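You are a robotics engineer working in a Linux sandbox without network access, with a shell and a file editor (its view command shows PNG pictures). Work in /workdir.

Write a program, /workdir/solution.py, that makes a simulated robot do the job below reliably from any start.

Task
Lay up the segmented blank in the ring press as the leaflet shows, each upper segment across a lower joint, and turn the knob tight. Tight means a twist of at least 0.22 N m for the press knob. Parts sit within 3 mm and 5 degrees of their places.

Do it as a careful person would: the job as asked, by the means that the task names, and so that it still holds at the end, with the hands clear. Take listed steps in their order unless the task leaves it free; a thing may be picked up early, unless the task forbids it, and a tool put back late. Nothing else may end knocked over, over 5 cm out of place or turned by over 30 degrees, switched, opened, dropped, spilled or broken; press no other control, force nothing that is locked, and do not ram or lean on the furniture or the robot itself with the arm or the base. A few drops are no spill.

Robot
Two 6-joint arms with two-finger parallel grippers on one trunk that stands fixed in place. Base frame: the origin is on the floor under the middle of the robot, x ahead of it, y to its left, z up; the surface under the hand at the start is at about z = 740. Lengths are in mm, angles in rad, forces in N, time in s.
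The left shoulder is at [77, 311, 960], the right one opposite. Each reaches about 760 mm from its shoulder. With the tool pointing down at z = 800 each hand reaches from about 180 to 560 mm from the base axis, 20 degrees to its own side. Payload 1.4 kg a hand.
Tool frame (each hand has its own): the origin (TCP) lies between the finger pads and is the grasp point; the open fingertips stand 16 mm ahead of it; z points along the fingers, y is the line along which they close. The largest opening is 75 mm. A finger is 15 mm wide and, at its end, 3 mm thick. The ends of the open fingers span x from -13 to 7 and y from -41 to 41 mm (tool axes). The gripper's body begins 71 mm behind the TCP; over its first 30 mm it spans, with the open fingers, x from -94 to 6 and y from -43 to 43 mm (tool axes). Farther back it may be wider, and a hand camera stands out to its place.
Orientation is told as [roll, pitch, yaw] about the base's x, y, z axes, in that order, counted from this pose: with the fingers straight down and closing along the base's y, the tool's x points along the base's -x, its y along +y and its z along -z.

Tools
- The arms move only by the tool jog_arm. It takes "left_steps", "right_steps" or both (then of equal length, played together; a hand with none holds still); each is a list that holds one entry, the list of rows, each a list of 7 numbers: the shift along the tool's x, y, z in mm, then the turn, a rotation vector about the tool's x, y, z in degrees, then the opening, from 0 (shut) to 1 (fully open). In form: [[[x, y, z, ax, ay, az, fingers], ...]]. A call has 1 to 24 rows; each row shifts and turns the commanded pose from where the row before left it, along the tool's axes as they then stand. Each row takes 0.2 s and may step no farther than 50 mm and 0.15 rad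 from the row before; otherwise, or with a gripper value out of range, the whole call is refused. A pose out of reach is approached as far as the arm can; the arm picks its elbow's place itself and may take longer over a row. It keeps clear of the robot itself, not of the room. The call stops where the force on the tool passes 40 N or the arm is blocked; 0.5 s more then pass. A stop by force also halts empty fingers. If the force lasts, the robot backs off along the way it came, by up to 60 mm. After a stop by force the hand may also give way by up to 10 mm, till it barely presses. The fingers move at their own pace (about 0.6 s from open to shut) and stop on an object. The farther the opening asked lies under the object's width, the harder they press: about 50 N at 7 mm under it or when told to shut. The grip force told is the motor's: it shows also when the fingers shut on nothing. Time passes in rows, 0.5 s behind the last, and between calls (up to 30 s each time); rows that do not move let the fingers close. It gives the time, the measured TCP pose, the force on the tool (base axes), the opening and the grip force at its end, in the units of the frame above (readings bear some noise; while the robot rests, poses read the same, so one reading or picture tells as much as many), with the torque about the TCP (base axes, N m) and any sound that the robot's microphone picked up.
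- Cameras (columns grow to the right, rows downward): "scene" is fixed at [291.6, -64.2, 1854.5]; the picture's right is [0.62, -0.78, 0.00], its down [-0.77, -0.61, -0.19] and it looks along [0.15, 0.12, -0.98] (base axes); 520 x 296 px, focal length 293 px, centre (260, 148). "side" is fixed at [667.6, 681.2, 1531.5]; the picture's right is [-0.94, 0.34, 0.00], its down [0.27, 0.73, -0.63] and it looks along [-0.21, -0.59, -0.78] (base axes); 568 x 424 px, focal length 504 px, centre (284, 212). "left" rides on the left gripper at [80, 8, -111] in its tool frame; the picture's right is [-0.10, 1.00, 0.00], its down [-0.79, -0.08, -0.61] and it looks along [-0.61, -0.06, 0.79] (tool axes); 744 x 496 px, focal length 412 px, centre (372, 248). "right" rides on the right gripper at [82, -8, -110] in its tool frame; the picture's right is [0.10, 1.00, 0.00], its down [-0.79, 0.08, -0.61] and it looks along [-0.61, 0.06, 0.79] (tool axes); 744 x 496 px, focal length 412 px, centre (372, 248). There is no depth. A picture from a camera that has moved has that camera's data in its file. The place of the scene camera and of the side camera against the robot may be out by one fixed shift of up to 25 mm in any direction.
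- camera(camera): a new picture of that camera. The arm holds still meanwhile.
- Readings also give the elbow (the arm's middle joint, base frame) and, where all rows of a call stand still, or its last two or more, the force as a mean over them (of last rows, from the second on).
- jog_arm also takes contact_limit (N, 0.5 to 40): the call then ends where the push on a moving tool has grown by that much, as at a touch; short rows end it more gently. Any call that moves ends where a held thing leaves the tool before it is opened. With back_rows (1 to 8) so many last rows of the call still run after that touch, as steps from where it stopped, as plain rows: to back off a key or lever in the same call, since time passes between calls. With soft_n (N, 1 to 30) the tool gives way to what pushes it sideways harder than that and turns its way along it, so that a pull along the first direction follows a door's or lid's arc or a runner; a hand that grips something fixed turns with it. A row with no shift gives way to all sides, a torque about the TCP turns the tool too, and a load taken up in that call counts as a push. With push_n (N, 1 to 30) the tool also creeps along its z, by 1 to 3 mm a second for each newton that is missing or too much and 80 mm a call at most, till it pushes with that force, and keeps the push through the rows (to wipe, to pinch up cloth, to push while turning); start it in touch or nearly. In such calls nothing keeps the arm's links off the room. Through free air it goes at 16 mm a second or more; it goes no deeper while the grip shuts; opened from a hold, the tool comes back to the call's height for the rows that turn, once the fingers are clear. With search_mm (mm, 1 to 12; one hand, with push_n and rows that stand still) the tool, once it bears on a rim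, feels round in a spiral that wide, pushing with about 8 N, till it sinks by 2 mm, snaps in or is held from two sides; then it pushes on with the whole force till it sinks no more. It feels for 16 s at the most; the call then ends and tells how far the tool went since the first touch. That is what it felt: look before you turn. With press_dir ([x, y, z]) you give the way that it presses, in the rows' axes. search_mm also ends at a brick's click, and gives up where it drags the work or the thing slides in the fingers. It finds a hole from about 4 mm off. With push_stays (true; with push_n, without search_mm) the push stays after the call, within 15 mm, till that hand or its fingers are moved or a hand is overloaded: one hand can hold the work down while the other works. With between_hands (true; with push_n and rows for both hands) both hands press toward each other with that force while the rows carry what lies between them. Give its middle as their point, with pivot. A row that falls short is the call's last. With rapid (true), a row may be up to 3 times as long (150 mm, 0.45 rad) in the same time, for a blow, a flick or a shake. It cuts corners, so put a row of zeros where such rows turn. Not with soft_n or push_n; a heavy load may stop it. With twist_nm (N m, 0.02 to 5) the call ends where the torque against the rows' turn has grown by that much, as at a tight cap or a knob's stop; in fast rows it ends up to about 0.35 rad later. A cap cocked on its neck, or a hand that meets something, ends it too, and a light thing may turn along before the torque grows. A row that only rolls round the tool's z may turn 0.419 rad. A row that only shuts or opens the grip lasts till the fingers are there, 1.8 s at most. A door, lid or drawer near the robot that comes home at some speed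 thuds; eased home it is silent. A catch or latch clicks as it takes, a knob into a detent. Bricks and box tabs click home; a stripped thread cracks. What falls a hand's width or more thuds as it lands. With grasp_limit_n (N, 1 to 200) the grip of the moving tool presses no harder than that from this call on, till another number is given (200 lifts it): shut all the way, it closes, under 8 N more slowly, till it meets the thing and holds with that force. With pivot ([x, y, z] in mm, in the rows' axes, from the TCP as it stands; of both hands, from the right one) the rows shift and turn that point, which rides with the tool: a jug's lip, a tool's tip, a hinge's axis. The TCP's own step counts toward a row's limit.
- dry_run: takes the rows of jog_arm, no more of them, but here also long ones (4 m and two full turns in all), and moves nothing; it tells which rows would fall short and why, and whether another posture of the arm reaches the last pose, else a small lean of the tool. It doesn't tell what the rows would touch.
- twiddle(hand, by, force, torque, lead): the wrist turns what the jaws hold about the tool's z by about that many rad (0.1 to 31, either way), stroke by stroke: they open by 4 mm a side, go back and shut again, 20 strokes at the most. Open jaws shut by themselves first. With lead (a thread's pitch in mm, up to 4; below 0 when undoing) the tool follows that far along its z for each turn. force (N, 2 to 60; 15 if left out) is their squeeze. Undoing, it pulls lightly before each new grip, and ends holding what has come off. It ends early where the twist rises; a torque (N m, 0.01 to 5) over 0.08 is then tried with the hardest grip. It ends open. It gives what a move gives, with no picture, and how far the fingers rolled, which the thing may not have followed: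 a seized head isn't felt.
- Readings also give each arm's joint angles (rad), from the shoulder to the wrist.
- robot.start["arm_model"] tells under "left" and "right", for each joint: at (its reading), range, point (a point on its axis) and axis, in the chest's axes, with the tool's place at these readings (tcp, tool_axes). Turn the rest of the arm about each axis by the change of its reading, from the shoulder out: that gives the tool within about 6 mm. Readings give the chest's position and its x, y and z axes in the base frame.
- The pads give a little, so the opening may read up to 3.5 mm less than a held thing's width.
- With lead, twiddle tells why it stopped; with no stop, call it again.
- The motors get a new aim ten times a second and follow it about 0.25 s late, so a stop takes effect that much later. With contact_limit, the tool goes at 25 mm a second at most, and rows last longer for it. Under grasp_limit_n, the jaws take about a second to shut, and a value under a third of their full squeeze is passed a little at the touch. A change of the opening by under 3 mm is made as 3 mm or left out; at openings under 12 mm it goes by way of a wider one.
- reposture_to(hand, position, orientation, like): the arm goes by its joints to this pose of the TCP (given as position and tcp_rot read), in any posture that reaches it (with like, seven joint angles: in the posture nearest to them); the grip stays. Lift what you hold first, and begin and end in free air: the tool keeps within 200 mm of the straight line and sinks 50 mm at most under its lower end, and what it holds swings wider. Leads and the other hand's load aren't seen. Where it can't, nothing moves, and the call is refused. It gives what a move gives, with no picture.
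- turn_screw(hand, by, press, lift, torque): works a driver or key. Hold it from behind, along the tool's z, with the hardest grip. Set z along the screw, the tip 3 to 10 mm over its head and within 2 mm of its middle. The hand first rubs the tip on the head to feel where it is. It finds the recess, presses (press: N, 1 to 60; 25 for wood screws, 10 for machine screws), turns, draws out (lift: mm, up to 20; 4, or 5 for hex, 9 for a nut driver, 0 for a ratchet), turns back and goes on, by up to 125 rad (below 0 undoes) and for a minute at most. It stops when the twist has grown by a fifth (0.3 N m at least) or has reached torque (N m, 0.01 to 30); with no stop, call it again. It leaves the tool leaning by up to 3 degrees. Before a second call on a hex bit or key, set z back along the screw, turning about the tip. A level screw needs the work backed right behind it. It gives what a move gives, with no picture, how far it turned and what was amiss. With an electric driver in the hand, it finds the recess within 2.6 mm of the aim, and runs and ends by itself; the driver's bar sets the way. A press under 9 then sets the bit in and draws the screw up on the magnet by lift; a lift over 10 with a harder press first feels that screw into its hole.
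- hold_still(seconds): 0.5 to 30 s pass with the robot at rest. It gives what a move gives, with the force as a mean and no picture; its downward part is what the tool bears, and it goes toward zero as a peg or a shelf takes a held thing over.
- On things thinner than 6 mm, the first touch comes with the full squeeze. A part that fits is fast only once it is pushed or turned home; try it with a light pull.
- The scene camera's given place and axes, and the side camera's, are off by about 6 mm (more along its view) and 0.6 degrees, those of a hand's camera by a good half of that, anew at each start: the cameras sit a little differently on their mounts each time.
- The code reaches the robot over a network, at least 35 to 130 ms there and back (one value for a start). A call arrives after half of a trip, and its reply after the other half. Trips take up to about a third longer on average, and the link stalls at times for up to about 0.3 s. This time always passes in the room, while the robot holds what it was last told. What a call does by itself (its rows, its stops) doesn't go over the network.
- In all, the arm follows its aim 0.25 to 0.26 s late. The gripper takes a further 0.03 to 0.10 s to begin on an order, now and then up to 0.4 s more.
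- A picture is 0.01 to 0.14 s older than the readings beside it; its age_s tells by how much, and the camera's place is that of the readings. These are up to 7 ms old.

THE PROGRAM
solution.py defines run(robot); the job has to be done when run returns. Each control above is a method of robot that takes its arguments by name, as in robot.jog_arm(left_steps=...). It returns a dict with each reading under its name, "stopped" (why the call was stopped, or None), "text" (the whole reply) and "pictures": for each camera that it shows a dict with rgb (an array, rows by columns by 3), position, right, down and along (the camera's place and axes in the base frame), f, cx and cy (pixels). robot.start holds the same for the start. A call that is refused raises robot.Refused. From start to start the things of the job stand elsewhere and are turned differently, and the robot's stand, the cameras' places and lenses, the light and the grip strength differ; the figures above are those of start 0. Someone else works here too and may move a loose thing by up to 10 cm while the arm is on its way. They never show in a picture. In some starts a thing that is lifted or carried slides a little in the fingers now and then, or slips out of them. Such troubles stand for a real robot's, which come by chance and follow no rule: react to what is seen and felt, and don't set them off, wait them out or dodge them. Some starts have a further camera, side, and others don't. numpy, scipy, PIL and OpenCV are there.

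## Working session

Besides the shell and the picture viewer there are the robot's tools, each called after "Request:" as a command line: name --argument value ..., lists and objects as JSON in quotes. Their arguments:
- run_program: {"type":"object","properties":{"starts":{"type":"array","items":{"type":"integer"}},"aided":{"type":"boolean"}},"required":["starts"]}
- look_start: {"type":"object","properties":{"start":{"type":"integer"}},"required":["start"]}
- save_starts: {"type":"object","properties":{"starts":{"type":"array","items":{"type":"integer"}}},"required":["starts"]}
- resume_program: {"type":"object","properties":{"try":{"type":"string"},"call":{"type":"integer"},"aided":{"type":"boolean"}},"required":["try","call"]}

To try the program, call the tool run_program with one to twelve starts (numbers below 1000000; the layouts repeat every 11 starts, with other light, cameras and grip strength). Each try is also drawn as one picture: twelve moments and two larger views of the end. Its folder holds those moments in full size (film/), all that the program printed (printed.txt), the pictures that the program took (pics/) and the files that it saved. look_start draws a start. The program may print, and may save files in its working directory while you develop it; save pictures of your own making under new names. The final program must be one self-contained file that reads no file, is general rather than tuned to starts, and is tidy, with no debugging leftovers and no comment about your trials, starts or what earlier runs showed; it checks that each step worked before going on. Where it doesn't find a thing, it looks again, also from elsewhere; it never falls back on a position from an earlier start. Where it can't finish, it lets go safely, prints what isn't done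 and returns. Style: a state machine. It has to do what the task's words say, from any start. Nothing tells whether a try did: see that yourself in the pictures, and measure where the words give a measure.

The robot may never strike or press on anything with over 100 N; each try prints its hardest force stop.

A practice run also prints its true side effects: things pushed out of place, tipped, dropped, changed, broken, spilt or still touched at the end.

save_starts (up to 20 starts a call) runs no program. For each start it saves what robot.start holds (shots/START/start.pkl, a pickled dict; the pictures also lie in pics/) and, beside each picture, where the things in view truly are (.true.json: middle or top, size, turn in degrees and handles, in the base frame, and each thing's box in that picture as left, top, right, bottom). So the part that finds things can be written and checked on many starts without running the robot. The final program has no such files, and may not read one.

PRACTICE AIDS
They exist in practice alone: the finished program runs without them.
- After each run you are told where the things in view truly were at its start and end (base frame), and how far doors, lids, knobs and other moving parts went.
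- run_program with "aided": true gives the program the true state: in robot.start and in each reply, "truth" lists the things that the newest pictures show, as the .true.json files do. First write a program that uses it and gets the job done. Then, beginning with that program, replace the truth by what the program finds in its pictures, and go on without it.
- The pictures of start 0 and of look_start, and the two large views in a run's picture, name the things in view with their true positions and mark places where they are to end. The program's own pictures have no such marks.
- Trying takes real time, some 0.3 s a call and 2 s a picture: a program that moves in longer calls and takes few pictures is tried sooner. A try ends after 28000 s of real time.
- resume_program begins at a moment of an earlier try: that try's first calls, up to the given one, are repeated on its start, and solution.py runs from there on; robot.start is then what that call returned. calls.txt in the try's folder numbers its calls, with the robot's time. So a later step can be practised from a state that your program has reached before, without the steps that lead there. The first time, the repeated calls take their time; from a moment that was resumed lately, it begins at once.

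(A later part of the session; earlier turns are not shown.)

Request:
resume_program --try "021_start28" --call 678

```text
start 28: the program ran to its end; ended at 1425 s after 153 calls; force stops 0; side effects: none; picture: runs/026_start28/film.png
truly, at the start (base frame, mm): ring press middle [570.0, 50.0, 796.0], turned -90.0 degrees; walnut segment middle [432.0, -53.0, 760.0], turned 119.0 degrees; walnut segment middle [455.0, 205.0, 760.0], turned -90.0 degrees; walnut segment middle [369.0, 340.0, 751.0], turned 147.0 degrees; walnut segment middle [403.0, 448.0, 757.0], turned 128.0 degrees; walnut segment middle [428.0, 130.0, 760.0], turned -31.0 degrees; walnut segment middle [357.0, 35.0, 751.0], turned -109.0 degrees; walnut segment middle [434.0, -214.0, 760.0], turned 118.0 degrees; walnut segment middle [493.0, -369.0, 755.0], turned 21.0 degrees; maple segment middle [714.0, 235.0, 760.0], turned -118.0 degrees; maple segment middle [620.0, 257.0, 760.0], turned 149.0 degrees; maple segment middle [544.0, 280.0, 760.0], turned -27.0 degrees; maple segment middle [579.0, 347.0, 760.0], turned -97.0 degrees; padauk segment middle [671.0, -130.0, 760.0], turned 88.0 degrees; padauk segment middle [706.0, 47.0, 760.0], turned 164.0 degrees; padauk segment middle [527.0, -153.0, 760.0], turned -101.0 degrees
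truly, at the end (base frame, mm): ring press middle [517.0, 79.0, 796.0], turned -109.0 degrees; walnut segment middle [563.0, 101.0, 772.0], turned -64.0 degrees; walnut segment middle [494.0, 125.0, 772.0], turned 26.0 degrees; walnut segment middle [533.0, 128.0, 772.0], turned -19.0 degrees; maple segment middle [513.0, 130.0, 794.0], turned 3.0 degrees; maple segment middle [519.0, 27.0, 794.0], turned -177.0 degrees; padauk segment middle [551.0, 117.0, 794.0], turned -42.0 degrees; padauk segment middle [477.0, 112.0, 794.0], turned 49.0 degrees; padauk segment middle [481.0, 40.0, 794.0], turned 138.0 degrees; press plate middle [516.0, 79.0, 820.0], turned 98.0 degrees; press knob middle [517.0, 79.0, 849.0], turned 90.0 degrees; buffing cloth middle [378.0, -509.0, 759.0], its own corners [[266.0, -533.0, 741.0], [373.0, -530.0, 741.0], [501.0, -431.0, 741.0], [359.0, -564.0, 762.0]], 20% lying open; birch glue caul middle [680.0, -500.0, 749.0], turned -90.0 degrees
Not done: the work took too many steps. Not laid: nothing. The knob is not known to be tight.
```

```bash
cd /workdir && grep -E "SNAP|SPIN|HEIGHT|STOP" runs/026_start28/log.txt | cut -c1-220
```

```text
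[685 1096s] SNAP begin 0.90 [506.3  55.4] 0.15 11:-0.1,1.6 12:-0.5,0.4 14:0.2,0.7 15:0.5,0.9
[689 1102s] SNAP touch [-2.1 -2.7  1.4]
[690 1102s] SNAP touched 0.90 [506.4  55.5] 0.20 11:-0.0,1.4 12:-0.4,0.5 14:-0.1,0.6 15:0.3,0.7
[692 1104s] SNAP pressed 4 0.91 [506.4  55.5] 0.20 11:0.0,1.4 12:-0.3,0.5 14:-0.1,0.6 15:0.3,0.7
[693 1117s] SNAP force [1.2, -0.7, 3.9] [-2.3 -2.4  1.1]
[694 1117s] SNAP held 4 0.90 [506.4  55.5] 0.19 11:0.0,1.5 12:-0.4,0.4 14:-0.1,0.7 15:0.4,0.7
[696 1118s] SNAP pressed 12 0.91 [506.4  55.5] 0.17 11:0.1,1.5 12:-0.5,0.4 14:0.0,0.8 15:0.3,0.7
[697 1131s] SNAP force [1.4, -0.6, 10.7] [-4.  -2.7 -0.6]
[698 1131s] SNAP held 12 0.90 [506.4  55.5] 0.18 11:0.1,1.7 12:-0.5,0.4 14:0.0,0.9 15:0.5,0.7
[700 1133s] SNAP pressed 24 0.90 [506.5  55.5] 0.20 11:0.2,1.7 12:-0.5,0.4 14:-0.1,1.0 15:0.5,0.7
[701 1146s] SNAP force [-2.4, 0.9, 20.9] [-7.5 -1.8 -4.3]
[702 1146s] SNAP held 24 0.91 [506.5  55.5] 0.20 11:0.2,1.7 12:-0.6,0.4 14:-0.1,1.0 15:0.3,0.7
[705 1150s] SNAP off 0.92 [506.3  55.5] 0.20 11:0.0,1.8 12:-0.5,0.5 14:-0.1,0.9 15:0.6,0.9
[734 1200s] SNAP knob on 0.85 [506.4  57.8] -2.55 11:-0.6,2.6 12:-0.1,0.2 14:-0.4,1.1 15:0.3,1.6
[738 1205s] HEIGHT [  1.    1.1   4.8   0.    0.  -25.6]
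[739 1208s] SPIN 12 38.50 12 3.80 120 [-0.   1.9 -4.2] 55.90
[743 1221s] HEIGHT [   0.9    1.1    4.5   -0.    -0.  -136.5]
[744 1224s] SPIN 12 38.50 8 2.60 71 [ 1.1 -0.5  1.5] 55.50
[748 1235s] HEIGHT [  1.    1.    4.3   0.    0.  176.5]
[749 1238s] SPIN 12 0 9 3.30 84 [0.5 1.7 0.6] 56.40
[751 1243s] SNAP whirl 0.86 [508.8  62.2] -5.03 11:-0.7,2.4 12:0.3,0.3 14:-0.6,0.8 15:-0.1,1.5
[753 1245s] HEIGHT [ 0.8  1.2  4.   0.   0.  96. ]
[754 1248s] SPIN 18 38.50 8 3.00 120 [-0.9  2.3 -2.4] 55.90
[760 1262s] HEIGHT [  0.6   1.    3.7   0.    0.  -14.4]
[761 1265s] SPIN 18 38.50 6 2.60 73 [ 0.1  0.  -0.5] 55.70
[765 1278s] HEIGHT [  0.6   1.1   3.5   0.    0.  -77.2]
[766 1280s] SPIN 18 0 6 2.20 70 [ 2.5  2.  -0. ] 56.40
[768 1285s] SNAP whirl 0.88 [512.   66.8] -9.09 11:-1.2,2.2 12:0.5,0.6 14:-0.7,-0.2 15:0.6,1.8
[770 1287s] HEIGHT [   0.7    1.3    3.1   -0.    -0.  -139.7]
[771 1290s] SPIN 22 38.50 7 2.80 119 [ 0.2  1.8 -2.4] 55.90
[775 1301s] HEIGHT [  0.5   1.1   2.8   0.    0.  112.2]
[776 1304s] STOP the left arm stopped: stopped in row 6 (left hand): the held thing left the tool; the commanded pose is now the measured one
[777 1305s] SPIN 22 38.50 5 3.50 79 [ 0.   0.5 -0.6] 55.90
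[781 1314s] HEIGHT [ 0.8  1.1  2.5  0.   0.  41.5]
[782 1316s] SPIN 22 0 7 2.90 119 [4.4 5.2 0. ] 55.70
[784 1321s] SNAP whirl 0.90 [520.2  78.8] -18.85 11:-1.2,2.2 12:0.8,0.4 15:-0.0,1.8
[787 1325s] HEIGHT [  0.9   0.7   2.3  -0.   -0.  -92.3]
[788 1328s] SPIN 22 38.50 7 2.90 115 [ 0.2  1.9 -2.4] 56.40
[790 1332s] SNAP whirl 0.90 [520.9  79. ] -19.09 11:-1.1,1.8 12:0.7,0.5 15:-0.1,1.5
[795 1342s] HEIGHT [  0.9   0.6   1.9   0.    0.  164.3]
[796 1345s] SPIN 22 38.50 5 2.50 71 [ 1.1  0.2 -0.9] 56.00
[798 1350s] SNAP whirl 0.90 [521.   79.1] -19.10 11:-1.1,1.8 12:0.6,0.5 15:-0.2,1.5
[803 1359s] HEIGHT [  0.9   0.7   1.7   0.    0.  105.8]
[804 1361s] SPIN 22 38.50 5 2.00 73 [ 2.2 -0.3 -0.4] 56.40
[806 1366s] SNAP whirl 0.91 [521.   79.1] -19.10 11:-1.1,1.8 12:0.6,0.5 15:-0.2,1.5
[810 1375s] HEIGHT [ 0.7  0.5  1.6  0.   0.  48.4]
[811 1377s] SPIN 22 38.50 5 2.00 76 [ 1.8 -0.1  0.1] 55.90
[813 1382s] SNAP whirl 0.90 [521.1  79.1] -19.10 11:-1.2,1.8 12:0.5,0.5 15:-0.2,1.5
[817 1391s] HEIGHT [  0.7   0.5   1.4   0.    0.  -13.4]
[818 1393s] SPIN 22 38.50 5 2.00 74 [0.5 0.4 1.9] 55.70
[820 1398s] SNAP whirl 0.90 [521.2  79.1] -19.13 11:-1.0,1.8 12:0.5,0.5 15:-0.1,1.5
[824 1406s] HEIGHT [  0.9   0.7   1.    0.    0.  -67.6]
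[825 1408s] SPIN 22 38.50 5 2.00 80 [ 2.2 -0.7 -0.6] 56.20
[827 1413s] SNAP whirl 0.89 [521.2  79.2] -19.15 11:-1.0,1.8 12:0.4,0.5 15:-0.1,1.5
```

```bash
cd /workdir && cat src/skills.py
```

```text
# --------------------------------------------------------------------------- moving and looking

class Mover:
    """Takes the arms around the scene and finds things with their cameras."""
    PRESS_VIEWS = ((330, 0, 15, 0), (300, 35, 35, 20), (240, 0, 60, -30), (300, -35, 35, 30), (360, -15, 45, -35), (250, 15, 45, 0))

    def __init__(self, robot):
        self.scene = Scene(robot)
        self.arms = self.scene.arms
        self.busy = list(self.arms)
        self.random = np.random.default_rng(0)

    def room(self, arm):
        other = self.scene.other(arm)
        return Room(self.scene, arm, [other.held], whole_hand(other.side, other.T, other.width))

    def move(self, arm, q, opening=None):
        """Takes the arm to the joints by a free way."""
        if arm.ease(q) < 0.5:
            raise Trouble(f"the {arm.name} arm does not reach that far")
        if arm not in self.busy:
            self.busy.append(arm)
        load = None if arm.held is None else apply(arm.in_hand, arm.held.shape.dots)
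        arm.follow(self.room(arm).way(q, max(arm.width, opening or 0.0), load), opening=opening, corners=True)

    def travel(self, arm, T, opening=None):
        """Takes the tool to the pose, the other arm having made room."""
        self.park(self.scene.other(arm))
        self.move(arm, arm.kin.inverse(T), opening)
        arm.regain()

    def withdraw(self, arm):
        arm.follow(Room(self.scene, arm).way_out(arm.width), 14)

    def clear(self, arm):
        """Lets go of anything that the hand does not carry, and takes it up out of the work."""
        if arm.held is None and arm.opening == 0 and arm.width > 3:
            arm.grip(arm.width + SPARE)
        if arm in self.busy and arm.T[2, 3] < MAT_Z + ROD_TOP + 30:
            self.withdraw(arm)

    def park(self, arm):
        if arm in self.busy:
            self.move(arm, arm.kin.inverse(tool_pose((290, 470 * arm.side, 950), 35 * arm.side, 10)))
            self.busy.remove(arm)

    def nearest_arm(self, spot):
        free = [arm for arm in self.arms if arm.held is None]
        return min(free, key=lambda arm: norm(spot - arm.kin.base))

    def look_at(self, arm, spot, distance, turn=0.0, steepest=15, spin=0.0, opening=0.0, alone=True):
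        """A view of the spot, or None if the arm cannot get one."""
        if alone:
            self.park(self.scene.other(arm))
        q = self.room(arm).viewpoint(spot, distance, turn, steepest, spin, opening)
        if q is None:
            return None
        self.move(arm, q)
        if arm.opening != opening:
            arm.grip(opening)
        return self.scene.look(arm)

    def calibrate(self):
        """Finds the press, and the errors of both arms from how they see it; tells whether all views agree."""
        scene, sightings = self.scene, []

        def sight(arm, view):
            fit = scene.sight_press(view) if view is not None else Fit(None)
            if fit.quality > 0.7:
                sightings.append((arm, arm.joints, inv(view.T) @ squared_up(fit.T)))
                scene.press = Thing(RING_PRESS, calibrate(self.arms, sightings)[0])
                if scene.first_sighting is None:
                    scene.first_sighting, scene.home = sightings[0], scene.press.T

        first_y = 60 if scene.press is None else scene.press.p[1]
        for distance, y in itertools.product((380, 320), (first_y, 220, -120, -260, 340)):
            spot = np.array([570, y, MAT_Z])
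            if not sightings:
                sight(self.nearest_arm(spot), self.look_at(self.nearest_arm(spot), spot, distance))
        if not sightings:
            return False
        first = sightings[0][0]
        for arm, views in ((first, self.PRESS_VIEWS[:-1]), (scene.other(first), self.PRESS_VIEWS), (first, self.PRESS_VIEWS[-1:])):
            for view in views:
                sight(arm, self.look_at(arm, scene.press.p + 20 * UP, *view))
        misses = calibrate(self.arms, sightings)[1]
        arm, joints, seen = scene.first_sighting
        home = arm.kin.forward(joints + arm.bend(joints)) @ arm.mount @ seen
        scene.given = scene.press.T
        scene.home = scene.given if norm((home - scene.given)[:2, 3]) < 10 else shift((*home[:2, 3], MAT_Z))
        LOG("CAL", len(sightings), misses.max(), scene.press.p, (scene.home - scene.given)[:2, 3])
        return misses.max() < 6 and all(sum(s[0] is arm for s in sightings) >= 3 for arm in self.arms)

    def survey(self):
        scene = self.scene
        for arm in sorted(self.arms, key=lambda arm: arm not in self.busy):
            ys = [y for y in scene.home[1, 3] + np.array([-360, -130, 130, 360]) if self.nearest_arm(np.array([500, y, MAT_Z])) is arm]
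            for x, y in [(660, y) for y in ys] + [(370, y) for y in ys[::-1]]:
                view = self.look_at(arm, np.array([x, y, MAT_Z]), 340)
                if view is not None:
                    scene.take_stock(view)

    def look_over(self, spot, forget=0.0, vary=0.0):
        """Takes stock of the things around the spot, afresh of those within forget (mm); vary picks another view."""
        scene, arm = self.scene, self.nearest_arm(spot)
        turn, steepest, spin = vary * self.random.uniform((-30, -10, -20), (30, 20, 20))
        view = (self.look_at(arm, spot, 265, turn, 25 + int(steepest), spin) or self.look_at(arm, spot, 320)
                or self.look_at(arm, spot, 400))
        if view is not None:
            stale = [t for t in scene.loose if norm((t.p - spot)[:2]) < forget]
            scene.forget(stale)
            scene.take_stock(view, thorough=True)
            for old, new in itertools.product(stale, scene.loose):
                if old.kind is new.kind and norm(old.p - new.p) < 45:
                    new.failures = max(new.failures, old.failures)

    def look_over_press(self, arm):
        """Finds the press from afar, and takes stock of what lies on it and around it."""
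        scene, other = self.scene, self.scene.other(arm)
        turn, steepest = self.random.uniform((-25, 20), (25, 45))
        for eye, view in itertools.product((arm, other), ((290, turn, int(steepest)), (330, 0, 25), (400, 25, 35))):
            view = self.look_at(eye, scene.press.p + 25 * UP, *view, opening=Arm.OPEN)
            if view is not None and self.sees_press(view, 12):
                return scene.take_stock(view, thorough=True)
        raise Trouble("the press is not to be seen")

    def sees_press(self, view, reach=6):
        """Corrects the pose of the press, which is sought farther off if it is not within reach (mm)."""
        scene, press = self.scene, self.scene.press
        fit = search(view, PRESS, [press.T], int(reach * view.scale_at(press.p)), (reach, reach, 3, 1.5, 1.5, 4), scene.bodies(press))
        if fit.quality < 0.6:
            LOG("press?", fit.quality)
            fit = max(fit, scene.sight_press(view), key=lambda fit: fit.quality)
        LOG("press", view, press, fit)
        if fit.quality < 0.55 or tilt_of(fit.T) > 5 * DEG:
            return False
        scene.move_press(squared_up(fit.T, yaw_of(press.T)))
        return True

    def refit(self, view, thing, reach):
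        """Corrects the pose of a thing that lies within reach (mm) of where it was."""
        if thing is self.scene.press:
            if not self.sees_press(view, reach):
                raise Trouble("the press is not where it was")
            return
        ray = unit(thing.p - view.eye)
        guesses = [shift(ray * depth) @ turned(thing.T, turn) for turn in (0, -6, 6) for depth in (0, -5, 5)]
        fit = search(view, thing.shape, guesses, int(reach * view.scale_at(thing.p)), (reach, reach, 4, 6, 6, 10),
                     self.scene.bodies(thing), keep=5)
        LOG("refit", view, thing, fit)
        if fit.quality < 0.5:
            raise Trouble(f"the {thing.kind.name} is not where it was")
        thing.T = fit.T

    def sight_held(self, arm, view, first=False):
        """Finds the held thing in the hand, where it may have slid and turned since it was last seen."""
        thing = arm.held
        thing.T = arm.T @ arm.in_hand
        fit = self.fit_sunk(view, thing) if thing.shape is KNOB else self.fit_held(arm, view, first)
        LOG("held", view, thing, fit)
        if fit.quality < 0.4:
            raise Trouble(f"the {thing.kind.name} is not in the hand as it should be")
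        thing.T, arm.in_hand = fit.T, inv(arm.T) @ fit.T

    def fit_sunk(self, view, thing):
        """The best fit of a held thing whose distance the picture does not show: it is taken to slide only downwards."""
        fits = [refine(view, thing.shape, lifted(thing.T, -sunk), (0.1, 0.1, 4, 0.3, 0.3, 0.5), self.scene.bodies(thing),
                       reaches=(3, 2.2, 1.6, 1.6)) for sunk in (0, -2, 2, 4, 6, 8)]
        return max(fits, key=lambda fit: fit.quality - 0.008 * abs(fit.T[2, 3] - thing.p[2]))

    def fit_held(self, arm, view, first):
        thing = arm.held
        shape, others, axes = HELD_SEGMENT if thing.shape is SEGMENT else thing.shape, self.scene.bodies(thing), arm.T[:3, :3]

        def sought(swings, depths, reach):
            ray, pixels = unit(thing.p - view.eye), int(reach * view.scale_at(thing.p))
            guesses = [arm.T @ pose(about(1, swing * DEG)) @ arm.in_hand for swing in swings]
            guesses += [shift(ray * depth) @ thing.T for depth in depths]
            fits = [search(view, shape, [guess], pixels, (reach, 1.0, reach, 2, 8, 2), others, axes) for guess in guesses]
            return max(fits, key=lambda fit: fit.quality - 0.02 * ((fit.T - thing.T)[:3, 3] @ axes[:, 1]) ** 2)

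        fit = refine(view, shape, thing.T, (1.5, 0.5, 1.5, 1, 2, 1), others, axes, reaches=(2.2, 1.6, 1.6, 1.6))
        afresh = sought((0, -3, 3), (-2.5, 2.5), 6)
        if afresh.quality > fit.quality + (0.0 if first else 0.1):
            fit = afresh
        if fit.quality < 0.55:
            wider = sought((0, -8, 8, -16, 16, -25, 25), (-6, 6), 12)
            fit = wider if wider.quality > fit.quality + 0.05 else fit
        return fit


# --------------------------------------------------------------------------- handling loose things

class Handler(Mover):
    """Picks things up, puts them down and slides them over the table."""

    def reach_down(self, arm, thing, G, opening):
        """Brings the open fingers around the thing, to the pose G in the frame of its stance."""
        grasps = thing.grasps
        self.travel(arm, lifted(thing.stance @ G, LIFT), opening)
        for _ in range(3):
            self.refit(self.scene.look(arm), thing, 16)
            if thing.grasps is not grasps:
                raise Trouble(f"the {thing.kind.name} does not lie as it seemed to")
            if norm((thing.stance @ G - arm.T)[:2, 3]) < 7:
                break
            arm.line(lifted(thing.stance @ G, LIFT - 4))
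        goal = thing.stance @ G
        arm.line(lifted(goal, 2.5))
        arm.settle(goal, arm.weights(WORLD, (2.5, 2.5, 1.5, 3, 3, 3)))
        LOG("at grasp", difference(goal, arm.T))

    def pick(self, arm, thing, g):
        """Takes the thing with its grasp number g and lifts it."""
        G, width = thing.grasps.T[g], thing.grasps.width[g]
        self.reach_down(arm, thing, G, width + SPARE)
        arm.grip(0.0)
        LOG("width", arm.width)
        if abs(arm.width + 1.0 - width) > 3.5:
            raise Trouble(f"the fingers missed the {thing.kind.name}")
        arm.held, thing.seat = thing, None
        arm.in_hand = inv(nudged(G, difference(thing.stance @ G, arm.T) * [1, 0, 1, 0, 1, 0])) @ thing.in_stance
        arm.line(lifted(arm.T, LIFT - 2), 14)
        self.sight_held(arm, self.scene.look(arm), first=True)

    def let_go(self, arm, spare=SPARE):
        thing, arm.held = arm.held, None
        thing.T = arm.T @ arm.in_hand
        arm.grip(arm.width + spare)

    def put_down(self, arm, goal, T):
        """Sets the held thing down on the table, with the tool at the goal and the thing near the pose T."""
        scene, thing = self.scene, arm.held
        self.travel(arm, lifted(goal, LIFT))
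        self.sight_held(arm, scene.look(arm))
        arm.line(lifted(goal, -1.0 - min(scene.hover(thing.shape, goal @ arm.in_hand), 2.0)))
        self.let_go(arm)
        thing.T = pose(T[:3, :3], (*thing.p[:2], T[2, 3]))
        self.withdraw(arm)
        self.refit(scene.look(arm), thing, 8)

    def tip_over(self, arm, goal, way):
        """Stands the held segment on an edge, leaning to its flat side, and draws the fingers the given way from under it."""
        scene, thing = self.scene, arm.held
        self.travel(arm, lifted(goal, LIFT))
        self.sight_held(arm, scene.look(arm))
        goal = lifted(goal, -min(scene.hover(thing.shape, goal @ arm.in_hand), 3.0))
        arm.line(lifted(goal, 2), 8)
        arm.land(goal[2, 3] - 0.5, 3)
        LOG("tipping", scene.hover(thing.shape, arm.T @ arm.in_hand), tilt_of(arm.T @ arm.in_hand) / DEG)
        self.let_go(arm, TIPPING_SPARE)
        arm.line(shift(30 * way) @ arm.T, 6)
        self.withdraw(arm)

    def set_aside(self, arm):
        """Sets the held thing down as it is turned, on the freest spot of the table within reach."""
        scene, thing = self.scene, arm.held
        tools = shift(scene.spots - (arm.T @ arm.in_hand)[:3, 3]) @ arm.T
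        tools = shift(-np.outer(scene.hover(thing.shape, tools @ arm.in_hand), UP)) @ tools
        room = Room(scene, arm)
        free = room.reach(tools) * scene.may_lie(scene.spots) * room.gaps(scene.spots + 12 * UP)
        goal = tools[(free + 0.01 * room.reach(tools)).argmax()]
        self.put_down(arm, goal, goal @ arm.in_hand)

    def rake(self, thing, arm, T, stroke):
        """Sets the shut fingers behind the thing at the pose T and draws them along the stroke."""
        before = thing.p
        self.travel(arm, lifted(T, 26), 0.0)
        self.refit(self.scene.look(arm), thing, 16)
        T = shift(thing.p - before) @ T
        arm.line(T, 7)
        arm.settle(T, arm.weights(WORLD, (3, 3, 2, 4, 4, 4)), 2)
        path = [(0.3, 0.0), (0.65, 0.0), (1.0, 0.0), (0.93, 3.0), (0.9, LIFT)]
        arm.trace([shift(share * stroke + height * UP) @ T for share, height in path], 6)
        arm.regain()
        thing.T = shift(stroke - 12 * unit(stroke)) @ thing.T

    def draw_press(self, arm, g, goal):
        """Slides the press by its rod to the goal."""
        scene, G = self.scene, ROD_GRASPS.T[g]
        self.reach_down(arm, scene.press, G, 30.0)
        arm.grip(0.0)
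        LOG("width", arm.width)
        if not 3 < arm.width < 11:
            raise Trouble("the fingers missed the rod")
        hold, aim = inv(scene.press.T) @ arm.T, goal
        for _ in range(5):
            arm.line(aim @ hold, 6)
            guess = arm.T @ inv(hold)
            scene.move_press(pose(about(2, yaw_of(guess)), (*guess[:2, 3], MAT_Z)))
            self.refit(scene.look(arm), scene.press, 14)
            miss = difference(scene.press.T, goal)
< truncated lines 296-355 >
...arm.T, goal)).round(1).tolist())
            if np.abs(weights @ arm.twist(arm.T, goal)).max() < 1.15 or not left:
                break
            arm.settle(goal, weights)
            self.refit(scene.look(arm), scene.press, 6)
        arm.grip(0.0)
        LOG("width", arm.width)
        arm.grip(WIDE + SPARE - 2)

    def between_neighbours(self, seat):
        """How far along the ring and outwards from an upper seat a segment has some play between its neighbours."""
        scene = self.scene
        neighbours = [t.body for t in scene.laid if seat.adjoins(t.seat)]

        def merit(place):
            play = scene.gap(SEGMENT, scene.press.T @ seat.near(*place), neighbours)
            return min(play, 0.8) - 0.1 * math.hypot(place[0], place[1] - 0.6) ** 2

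        return max(itertools.product(np.arange(-3, 4) * 0.3, np.arange(2, 6) * 0.3), key=merit)

    def fit_laid(self, view, thing):
        """The best fit of a segment in or on its seat, and whether it lies flat there."""
        seat, press, others = thing.seat, self.scene.press.T, self.scene.bodies(thing)
        places = [press @ seat.near(along, 0.5 * seat.layer) for along in (0, -2, 2)]
        spread = (2, 2, 0.3, 0.3, 0.3, 3) if seat.layer else (1, 0.6, 0.3, 0.3, 0.3, 1)
        flat = search(view, SEGMENT, places, 4 + 3 * seat.layer, spread, others, places[0][:3, :3])
        leans = ((1.5, 3, 14, 0), (-1.5, 3, -14, 0), (0, 2.5, 0, -6), (0, 2.5, 0, 6), (2, 5.6, 0, 0))
        if seat.layer:
            leans = ((-5, 0, 0, 0), (6, 0, 0, 0), (2, 6, 0, 14), (2, 6, 0, -14))
        fits = [search(view, SEGMENT, [press @ seat.near(0, *lean)], 7, (3, 3, 3, 6, 6, 3), others) for lean in leans]
        fit = max(fits, key=lambda fit: fit.quality)
        LOG("fits", flat.quality, difference(press @ seat.T, flat.T), fit.quality, difference(press @ seat.T, fit.T))
        fit = flat if flat.quality > fit.quality - 0.06 else fit
        LOG("laid", view, thing, fit)
        offset = difference(press @ seat.T, fit.T)
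        return fit, offset, fit.quality > 0.33 and offset[2] < 3.6 and norm(offset[3:5]) < 7.5 * DEG

    def lay_segment(self, arm, seat):
        """Lays the held segment in its seat; it comes down outside its neighbours and goes in from there."""
        scene, thing = self.scene, arm.held
        up = 5.5 if seat.layer else 9.0
        aside = 6.5 if any(seat.adjoins(t.seat) for t in scene.laid) else 0.0
        self.travel(arm, self.tool_for(arm, seat.near(out=aside, up=LIFT + 3)))
        self.sight_over_press(arm, 12)
        if not Room(scene, arm).space(self.tool_for(arm, seat.near(up=up)), arm.width + SPARE - 4):
            raise Trouble(f"the {thing.kind.name} is held in a way that leaves the hand no room")
        for attempt in range(2):
            above = self.tool_for(arm, seat.near(out=aside, up=LIFT))
            if attempt or norm((above - arm.T)[:3, 3]) > 12:
                arm.line(above)
            if aside:
                arm.settle(above, arm.weights((scene.press.T @ seat.T)[:3, :3], (1.5, 3, 6, 3, 3, 2)))
            goal = self.tool_for(arm, seat.near(out=aside, up=up + 2))
            arm.line(goal, 8)
            if (arm.T - goal)[2, 3] < 7.5:
                break
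        else:
            raise Trouble(f"something is in the way of the {thing.kind.name}")
        if seat.layer:
            along, out = self.between_neighbours(seat)
            self.touch_down(arm, seat.near(along, 5.0 if aside else out))
            miss = difference(scene.press.T @ seat.near(along, out), thing.T)
            self.let_go(arm)
            if abs(miss[1]) > 0.8 or abs(miss[5]) > 1.6 * DEG:
                self.draw_in(arm, seat.near(along, out))
        else:
            self.hold_at(arm, seat.near(up=up), (0.8, 0.65, 2.0, 2.5, 1.5, 1.3), self.sight_over_press)
            LOG("rel", difference(scene.press.T @ seat.T, thing.T))
            self.let_go(arm)
        thing.seat, thing.T = seat, scene.press.T @ seat.T
        view = scene.look(arm)
        self.refit(view, scene.press, 6)
        fit, offset, flat = self.fit_laid(view, thing)
        LOG("LAID", thing.kind.name[:3], SEATS.index(seat), offset, flat)
        thing.T = fit.T
        if not flat or norm(offset[:2]) > 3.0:
            thing.seat, thing.failures = None, thing.failures + 1
        self.withdraw(arm)

    def inspect(self, layer):
        """Looks at a layer with both cameras and frees the seats whose segments do not sit; tells whether all do."""
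        scene = self.scene
        sightings = {thing: [] for thing in scene.laid if thing.seat.layer == layer}
        for arm in sorted(self.arms, key=lambda arm: arm not in self.busy):
            view = self.look_at(arm, scene.press.p + 30 * UP, 245, steepest=20, opening=Arm.OPEN)
            if view is not None and self.sees_press(view, 12):
                for thing, seen in sightings.items():
                    seen.append(self.fit_laid(view, thing))
        for thing, seen in sightings.items():
            if not seen:
                raise Trouble("the press is not to be seen")
            weights = np.array([(fit.quality * fit.seen + 0.01) ** 3 for fit, _, _ in seen])
            offsets, flats = (np.array([sighting[i] for sighting in seen]) for i in (1, 2))
            offset = np.average(offsets, 0, weights * np.where(flats, 1.0, 0.3))
            LOG("insp", SEATS.index(thing.seat), *[x for s in seen for x in (s[0].quality, s[0].seen, s[1])])
            thing.T = nudged(scene.press.T @ thing.seat.T, offset)
            allowed = min(2.1 + 0.2 * thing.failures, 2.5) if layer and len(sightings) < 8 else 2.5
            if weights @ flats < 0.25 * weights.sum() or norm(offset[:2]) > allowed or abs(offset[5]) > 3.5 * DEG:
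                LOG("UNSEATED", SEATS.index(thing.seat), offset)
                thing.seat, thing.failures = None, thing.failures + 1
        return all(thing.seat for thing in sightings)

    def sight_from_aside(self, arm):
        """Places the press against the held thing as the other arm's camera sees the two."""
        scene, thing = self.scene, arm.held
        view = scene.look(scene.other(arm))
        thing.T = expected = arm.T @ arm.in_hand
        guesses = [shift(unit(thing.p - view.eye) * depth) @ expected for depth in (0, -6, 6, -12, 12)]
        fit = search(view, thing.shape, guesses, int(16 * view.scale_at(thing.p)), (12, 12, 8, 4, 4, 0.1), keep=5)
        LOG("held", view, thing, fit)
        if fit.quality < 0.5:
            raise Trouble(f"the {thing.kind.name} is not to be seen over the rod")
        thing.T = fit.T
        scene.move_press(fit.T @ inv(expected) @ scene.press.T)
        self.refit(view, scene.press, 16)
        scene.move_press(expected @ inv(fit.T) @ scene.press.T)
        thing.T = expected

    def watch(self, arm):
        """Has the other arm look at the rod from its side."""
        watcher = self.scene.other(arm)
        for view in ((290, 0, 45), (320, 0, 40), (290, 20 * watcher.side, 45), (370, 0, 45)):
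            if self.look_at(watcher, self.scene.press.p + 60 * UP, *view, alone=False) is not None:
                return
        raise Trouble(f"the {watcher.name} camera gets no view of the rod")

    def lay_plate(self, arm, seat, turn):
        """Threads the held plate on the rod and lowers it on the ring."""
        scene, thing = self.scene, arm.held

        def at(up):
            return turned(seat.near(up=up), turn)

        def height():
            return difference(scene.press.T @ seat.T, thing.T)[2]

        self.travel(arm, self.tool_for(arm, at(seat.travel + 22)))
        self.sight_held(arm, scene.look(arm))
        self.watch(arm)
        self.sight_from_aside(arm)
        for _ in range(7):
            arm.line(self.tool_for(arm, at(seat.travel + 5)), 6)
            self.hold_at(arm, at(seat.travel + 3), (0.6, 0.6, 1.6, 1.2, 1.2, 20), self.sight_from_aside)
            arm.line(self.tool_for(arm, at(seat.travel - 12)), 4)
            self.sight_from_aside(arm)
            LOG("PLATE", difference(scene.press.T @ at(seat.travel), thing.T))
            if height() < seat.travel - 3.5:
                break
        else:
            raise Trouble("the plate does not go on the rod")
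        for over in (0, 3, 7, 12):
            before = height()
            arm.line(self.tool_for(arm, at(-over)), 5)
            self.sight_from_aside(arm)
            LOG("PLATE", difference(scene.press.T @ at(0), thing.T))
            if height() < 1.5 or before - 1.0 < height() < 4.0:
                break
        self.let_go(arm)
        thing.seat, thing.T = seat, scene.press.T @ at(0)
        self.withdraw(arm)
        view = scene.look(scene.other(arm))
        self.refit(view, scene.press, 16)
        self.refit(view, thing, 6)
        LOG("LAID plate", difference(scene.press.T @ at(0), thing.T))
        if height() > 3.5 or tilt_of(thing.T) > 4 * DEG:
            thing.seat = None
            raise Trouble("the plate does not lie flat on the ring")
        thing.T = pose(about(2, yaw_of(thing.T)), thing.p)

    def sight_over_plate(self, arm, reach=6):
        """Finds the plate's hub, and with it the rod, and the knob if it is held, with the hand's own camera."""
        scene = self.scene
        view, plate = scene.look(arm), scene.the(TOP_PLATE)
        if arm.held is not None:
            self.sight_held(arm, view)
        guesses = [shift(unit(plate.p - view.eye) * depth) @ plate.T for depth in reach * np.array([0, -0.5, 0.5, -1, 1])]
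        others = scene.bodies(plate, *(t for t in scene.laid if t.shape is SEGMENT))
        fit = search(view, PLATE, guesses, int(reach * view.scale_at(plate.p)), (reach, reach, 4, 1, 1, 0.1), others, keep=5)
        LOG("plate", view, plate, fit)
        if fit.quality < 0.45:
            raise Trouble("the plate is not where it was")
        scene.move_press(shift(apply(fit.T, PLATE_TOP * UP) - apply(plate.T, PLATE_TOP * UP)) @ scene.press.T)
        return view

    def turn_knob(self, arm, degrees, drift, step, **options):
        """Turns the gripped knob clockwise about the rod, aiming to drift meanwhile; tells whether the twist rose."""
        knob, before = self.scene.the(STAR_KNOB), arm.T
        shares = np.linspace(0, 1, int(degrees / 8) + 2)[1:]
        shifts = np.outer(shares, drift - degrees * PITCH / 360 * UP)
        poses = pose(about(2, -shares * degrees * DEG), knob.p + shifts) @ shift(-knob.p) @ before
        try:
            arm.trace(poses, step, **options)
        except Stopped as stop:
            LOG("TWIST", stop, arm.moment * 100)
            if "torque" not in str(stop):
                raise
            return True
        finally:
            knob.T = rigid(arm.T @ inv(before) @ knob.T)
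        return False

    def start_knob(self, arm, seat, start, length):
        """Sets the held knob on the rod's end and gives it a first turn, which a light pull has to prove."""
        scene, knob = self.scene, arm.held
        on_end = turned(seat.near(up=seat.travel), start)
        self.travel(arm, self.tool_for(arm, lifted(on_end, 22)))
        self.sight_over_plate(arm, 12)
        ahead = unit((inv(scene.press.T) @ arm.T @ arm.mount)[:3, 2] * (1, 1, 0))
        for aside in (0, 2.2, -2.2, 0, 4, -4):
            T = shift(aside * ahead) @ on_end
            arm.line(self.tool_for(arm, lifted(T, 8)), 8)
            self.hold_at(arm, T, (0.8, 0.8, 1.8, 1.5, 1.5, 8), self.sight_over_plate, 4.5)
            arm.land(self.tool_for(arm, T)[2, 3] - 1.5, 3)
            LOG("KNOB", difference(scene.press.T @ on_end, arm.T @ arm.in_hand))
            self.turn_knob(arm, min(length, 60), -4 * UP, 25)
            low = arm.T
            LOG("KNOB", difference(scene.press.T @ on_end, arm.T @ arm.in_hand))
            arm.line(lifted(low, 8), 3)
            LOG("KNOB rise", (arm.T - low)[:3, 3])
            if (arm.T - low)[2, 3] < 2.8:
                self.let_go(arm)
                knob.seat = seat
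                return self.withdraw(arm)
            arm.line(lifted(arm.T, 5))
        raise Trouble("the knob does not take the thread")

    def sight_knob(self, arm):
        """Finds the knob on the rod; returns its offset from its seat on the hub."""
        scene, knob = self.scene, self.scene.the(STAR_KNOB)
        view = self.sight_over_plate(arm, 10)
        place = scene.press.T @ knob.seat.T
        level = pose(about(2, yaw_of(knob.T)), (*place[:2, 3], knob.p[2]))
        fit = search(view, KNOB, list(turned(level, (0, -15, 15, 30))), 8, (1.5, 1.5, 3, 1, 1, 15), scene.bodies(knob), keep=4)
        LOG("knob", view, knob, fit)
        if fit.quality < 0.4:
            raise Trouble("the knob is not on the rod")
        knob.T = pose(about(2, yaw_of(fit.T)), fit.T[:3, 3])
        return difference(place, knob.T)

    def tighten(self, arm, G, start, length):
        """Turns the knob stroke by stroke; tells whether it is down on the hub and has twice stopped the hand."""
        scene, knob = self.scene, self.scene.the(STAR_KNOB)
        LOG("STROKES", arm.name, round(tilt_of(G) / DEG), start, length)

        def tool(turn, up=0.0):
            return pose(about(2, yaw_of(scene.press.T) + turn * DEG), knob.p + up * UP) @ G

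        self.travel(arm, tool(start, 25), KNOB_OPENING)
        self.sight_knob(arm)
        arm.line(tool(start))
        home, bias, stops = knob.p, -2.0 * UP, 0
        for _ in range(self.MOST_STROKES):
            offset = self.sight_knob(arm)
            turn = start - (start + 12 - offset[5] / DEG) % 60 + 12
            if abs(turn - start) > 14:
                arm.line(tool(turn))
            arm.settle(tool(turn), arm.weights(WORLD, (2, 2, 2.2, 4, 4, 5)), 2)
            arm.grip(0.0)
            if not 32 < arm.width < 43:
                raise Trouble("the fingers missed the knob")
            before, degrees = knob.T, 30.0 if stops else max(turn - start + length, 20.0)
            homeward = np.clip(0.5 * (home - knob.p), -4, 4) * (1, 1, 0)
            stopped = self.turn_knob(arm, degrees, (bias + homeward) * degrees / length, 9 if stops else 36, twist_nm=self.TWIST)
            done, moved = -wrap(yaw_of(knob.T) - yaw_of(before)) / DEG, (knob.T - before)[:3, 3]
            LOG("STROKE", offset, round(turn - start), arm.width, round(done), moved, bias, scene.press.p[:2], arm.moment * 100)
            scene.move_press(shift(moved * (1, 1, 0)) @ scene.press.T)
            knob.T = pose(about(2, yaw_of(knob.T)), before[:3, 3] + moved * (1, 1, 0) - done * PITCH / 360 * UP)
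            if done > 0.7 * length:
                bias = np.clip(bias + 0.6 * np.r_[(homeward - moved)[:2], -max(moved[2], 0.0)], -9, 9)
            arm.grip(KNOB_OPENING)
            stops = stops + 1 if stopped and done < 15 else int(stopped)
            if stops >= 2 and offset[2] < 3.0:
                return True
            arm.trace([tool(t) for t in np.linspace(turn - done, start, 12)[1:]], 48)
        return False
```

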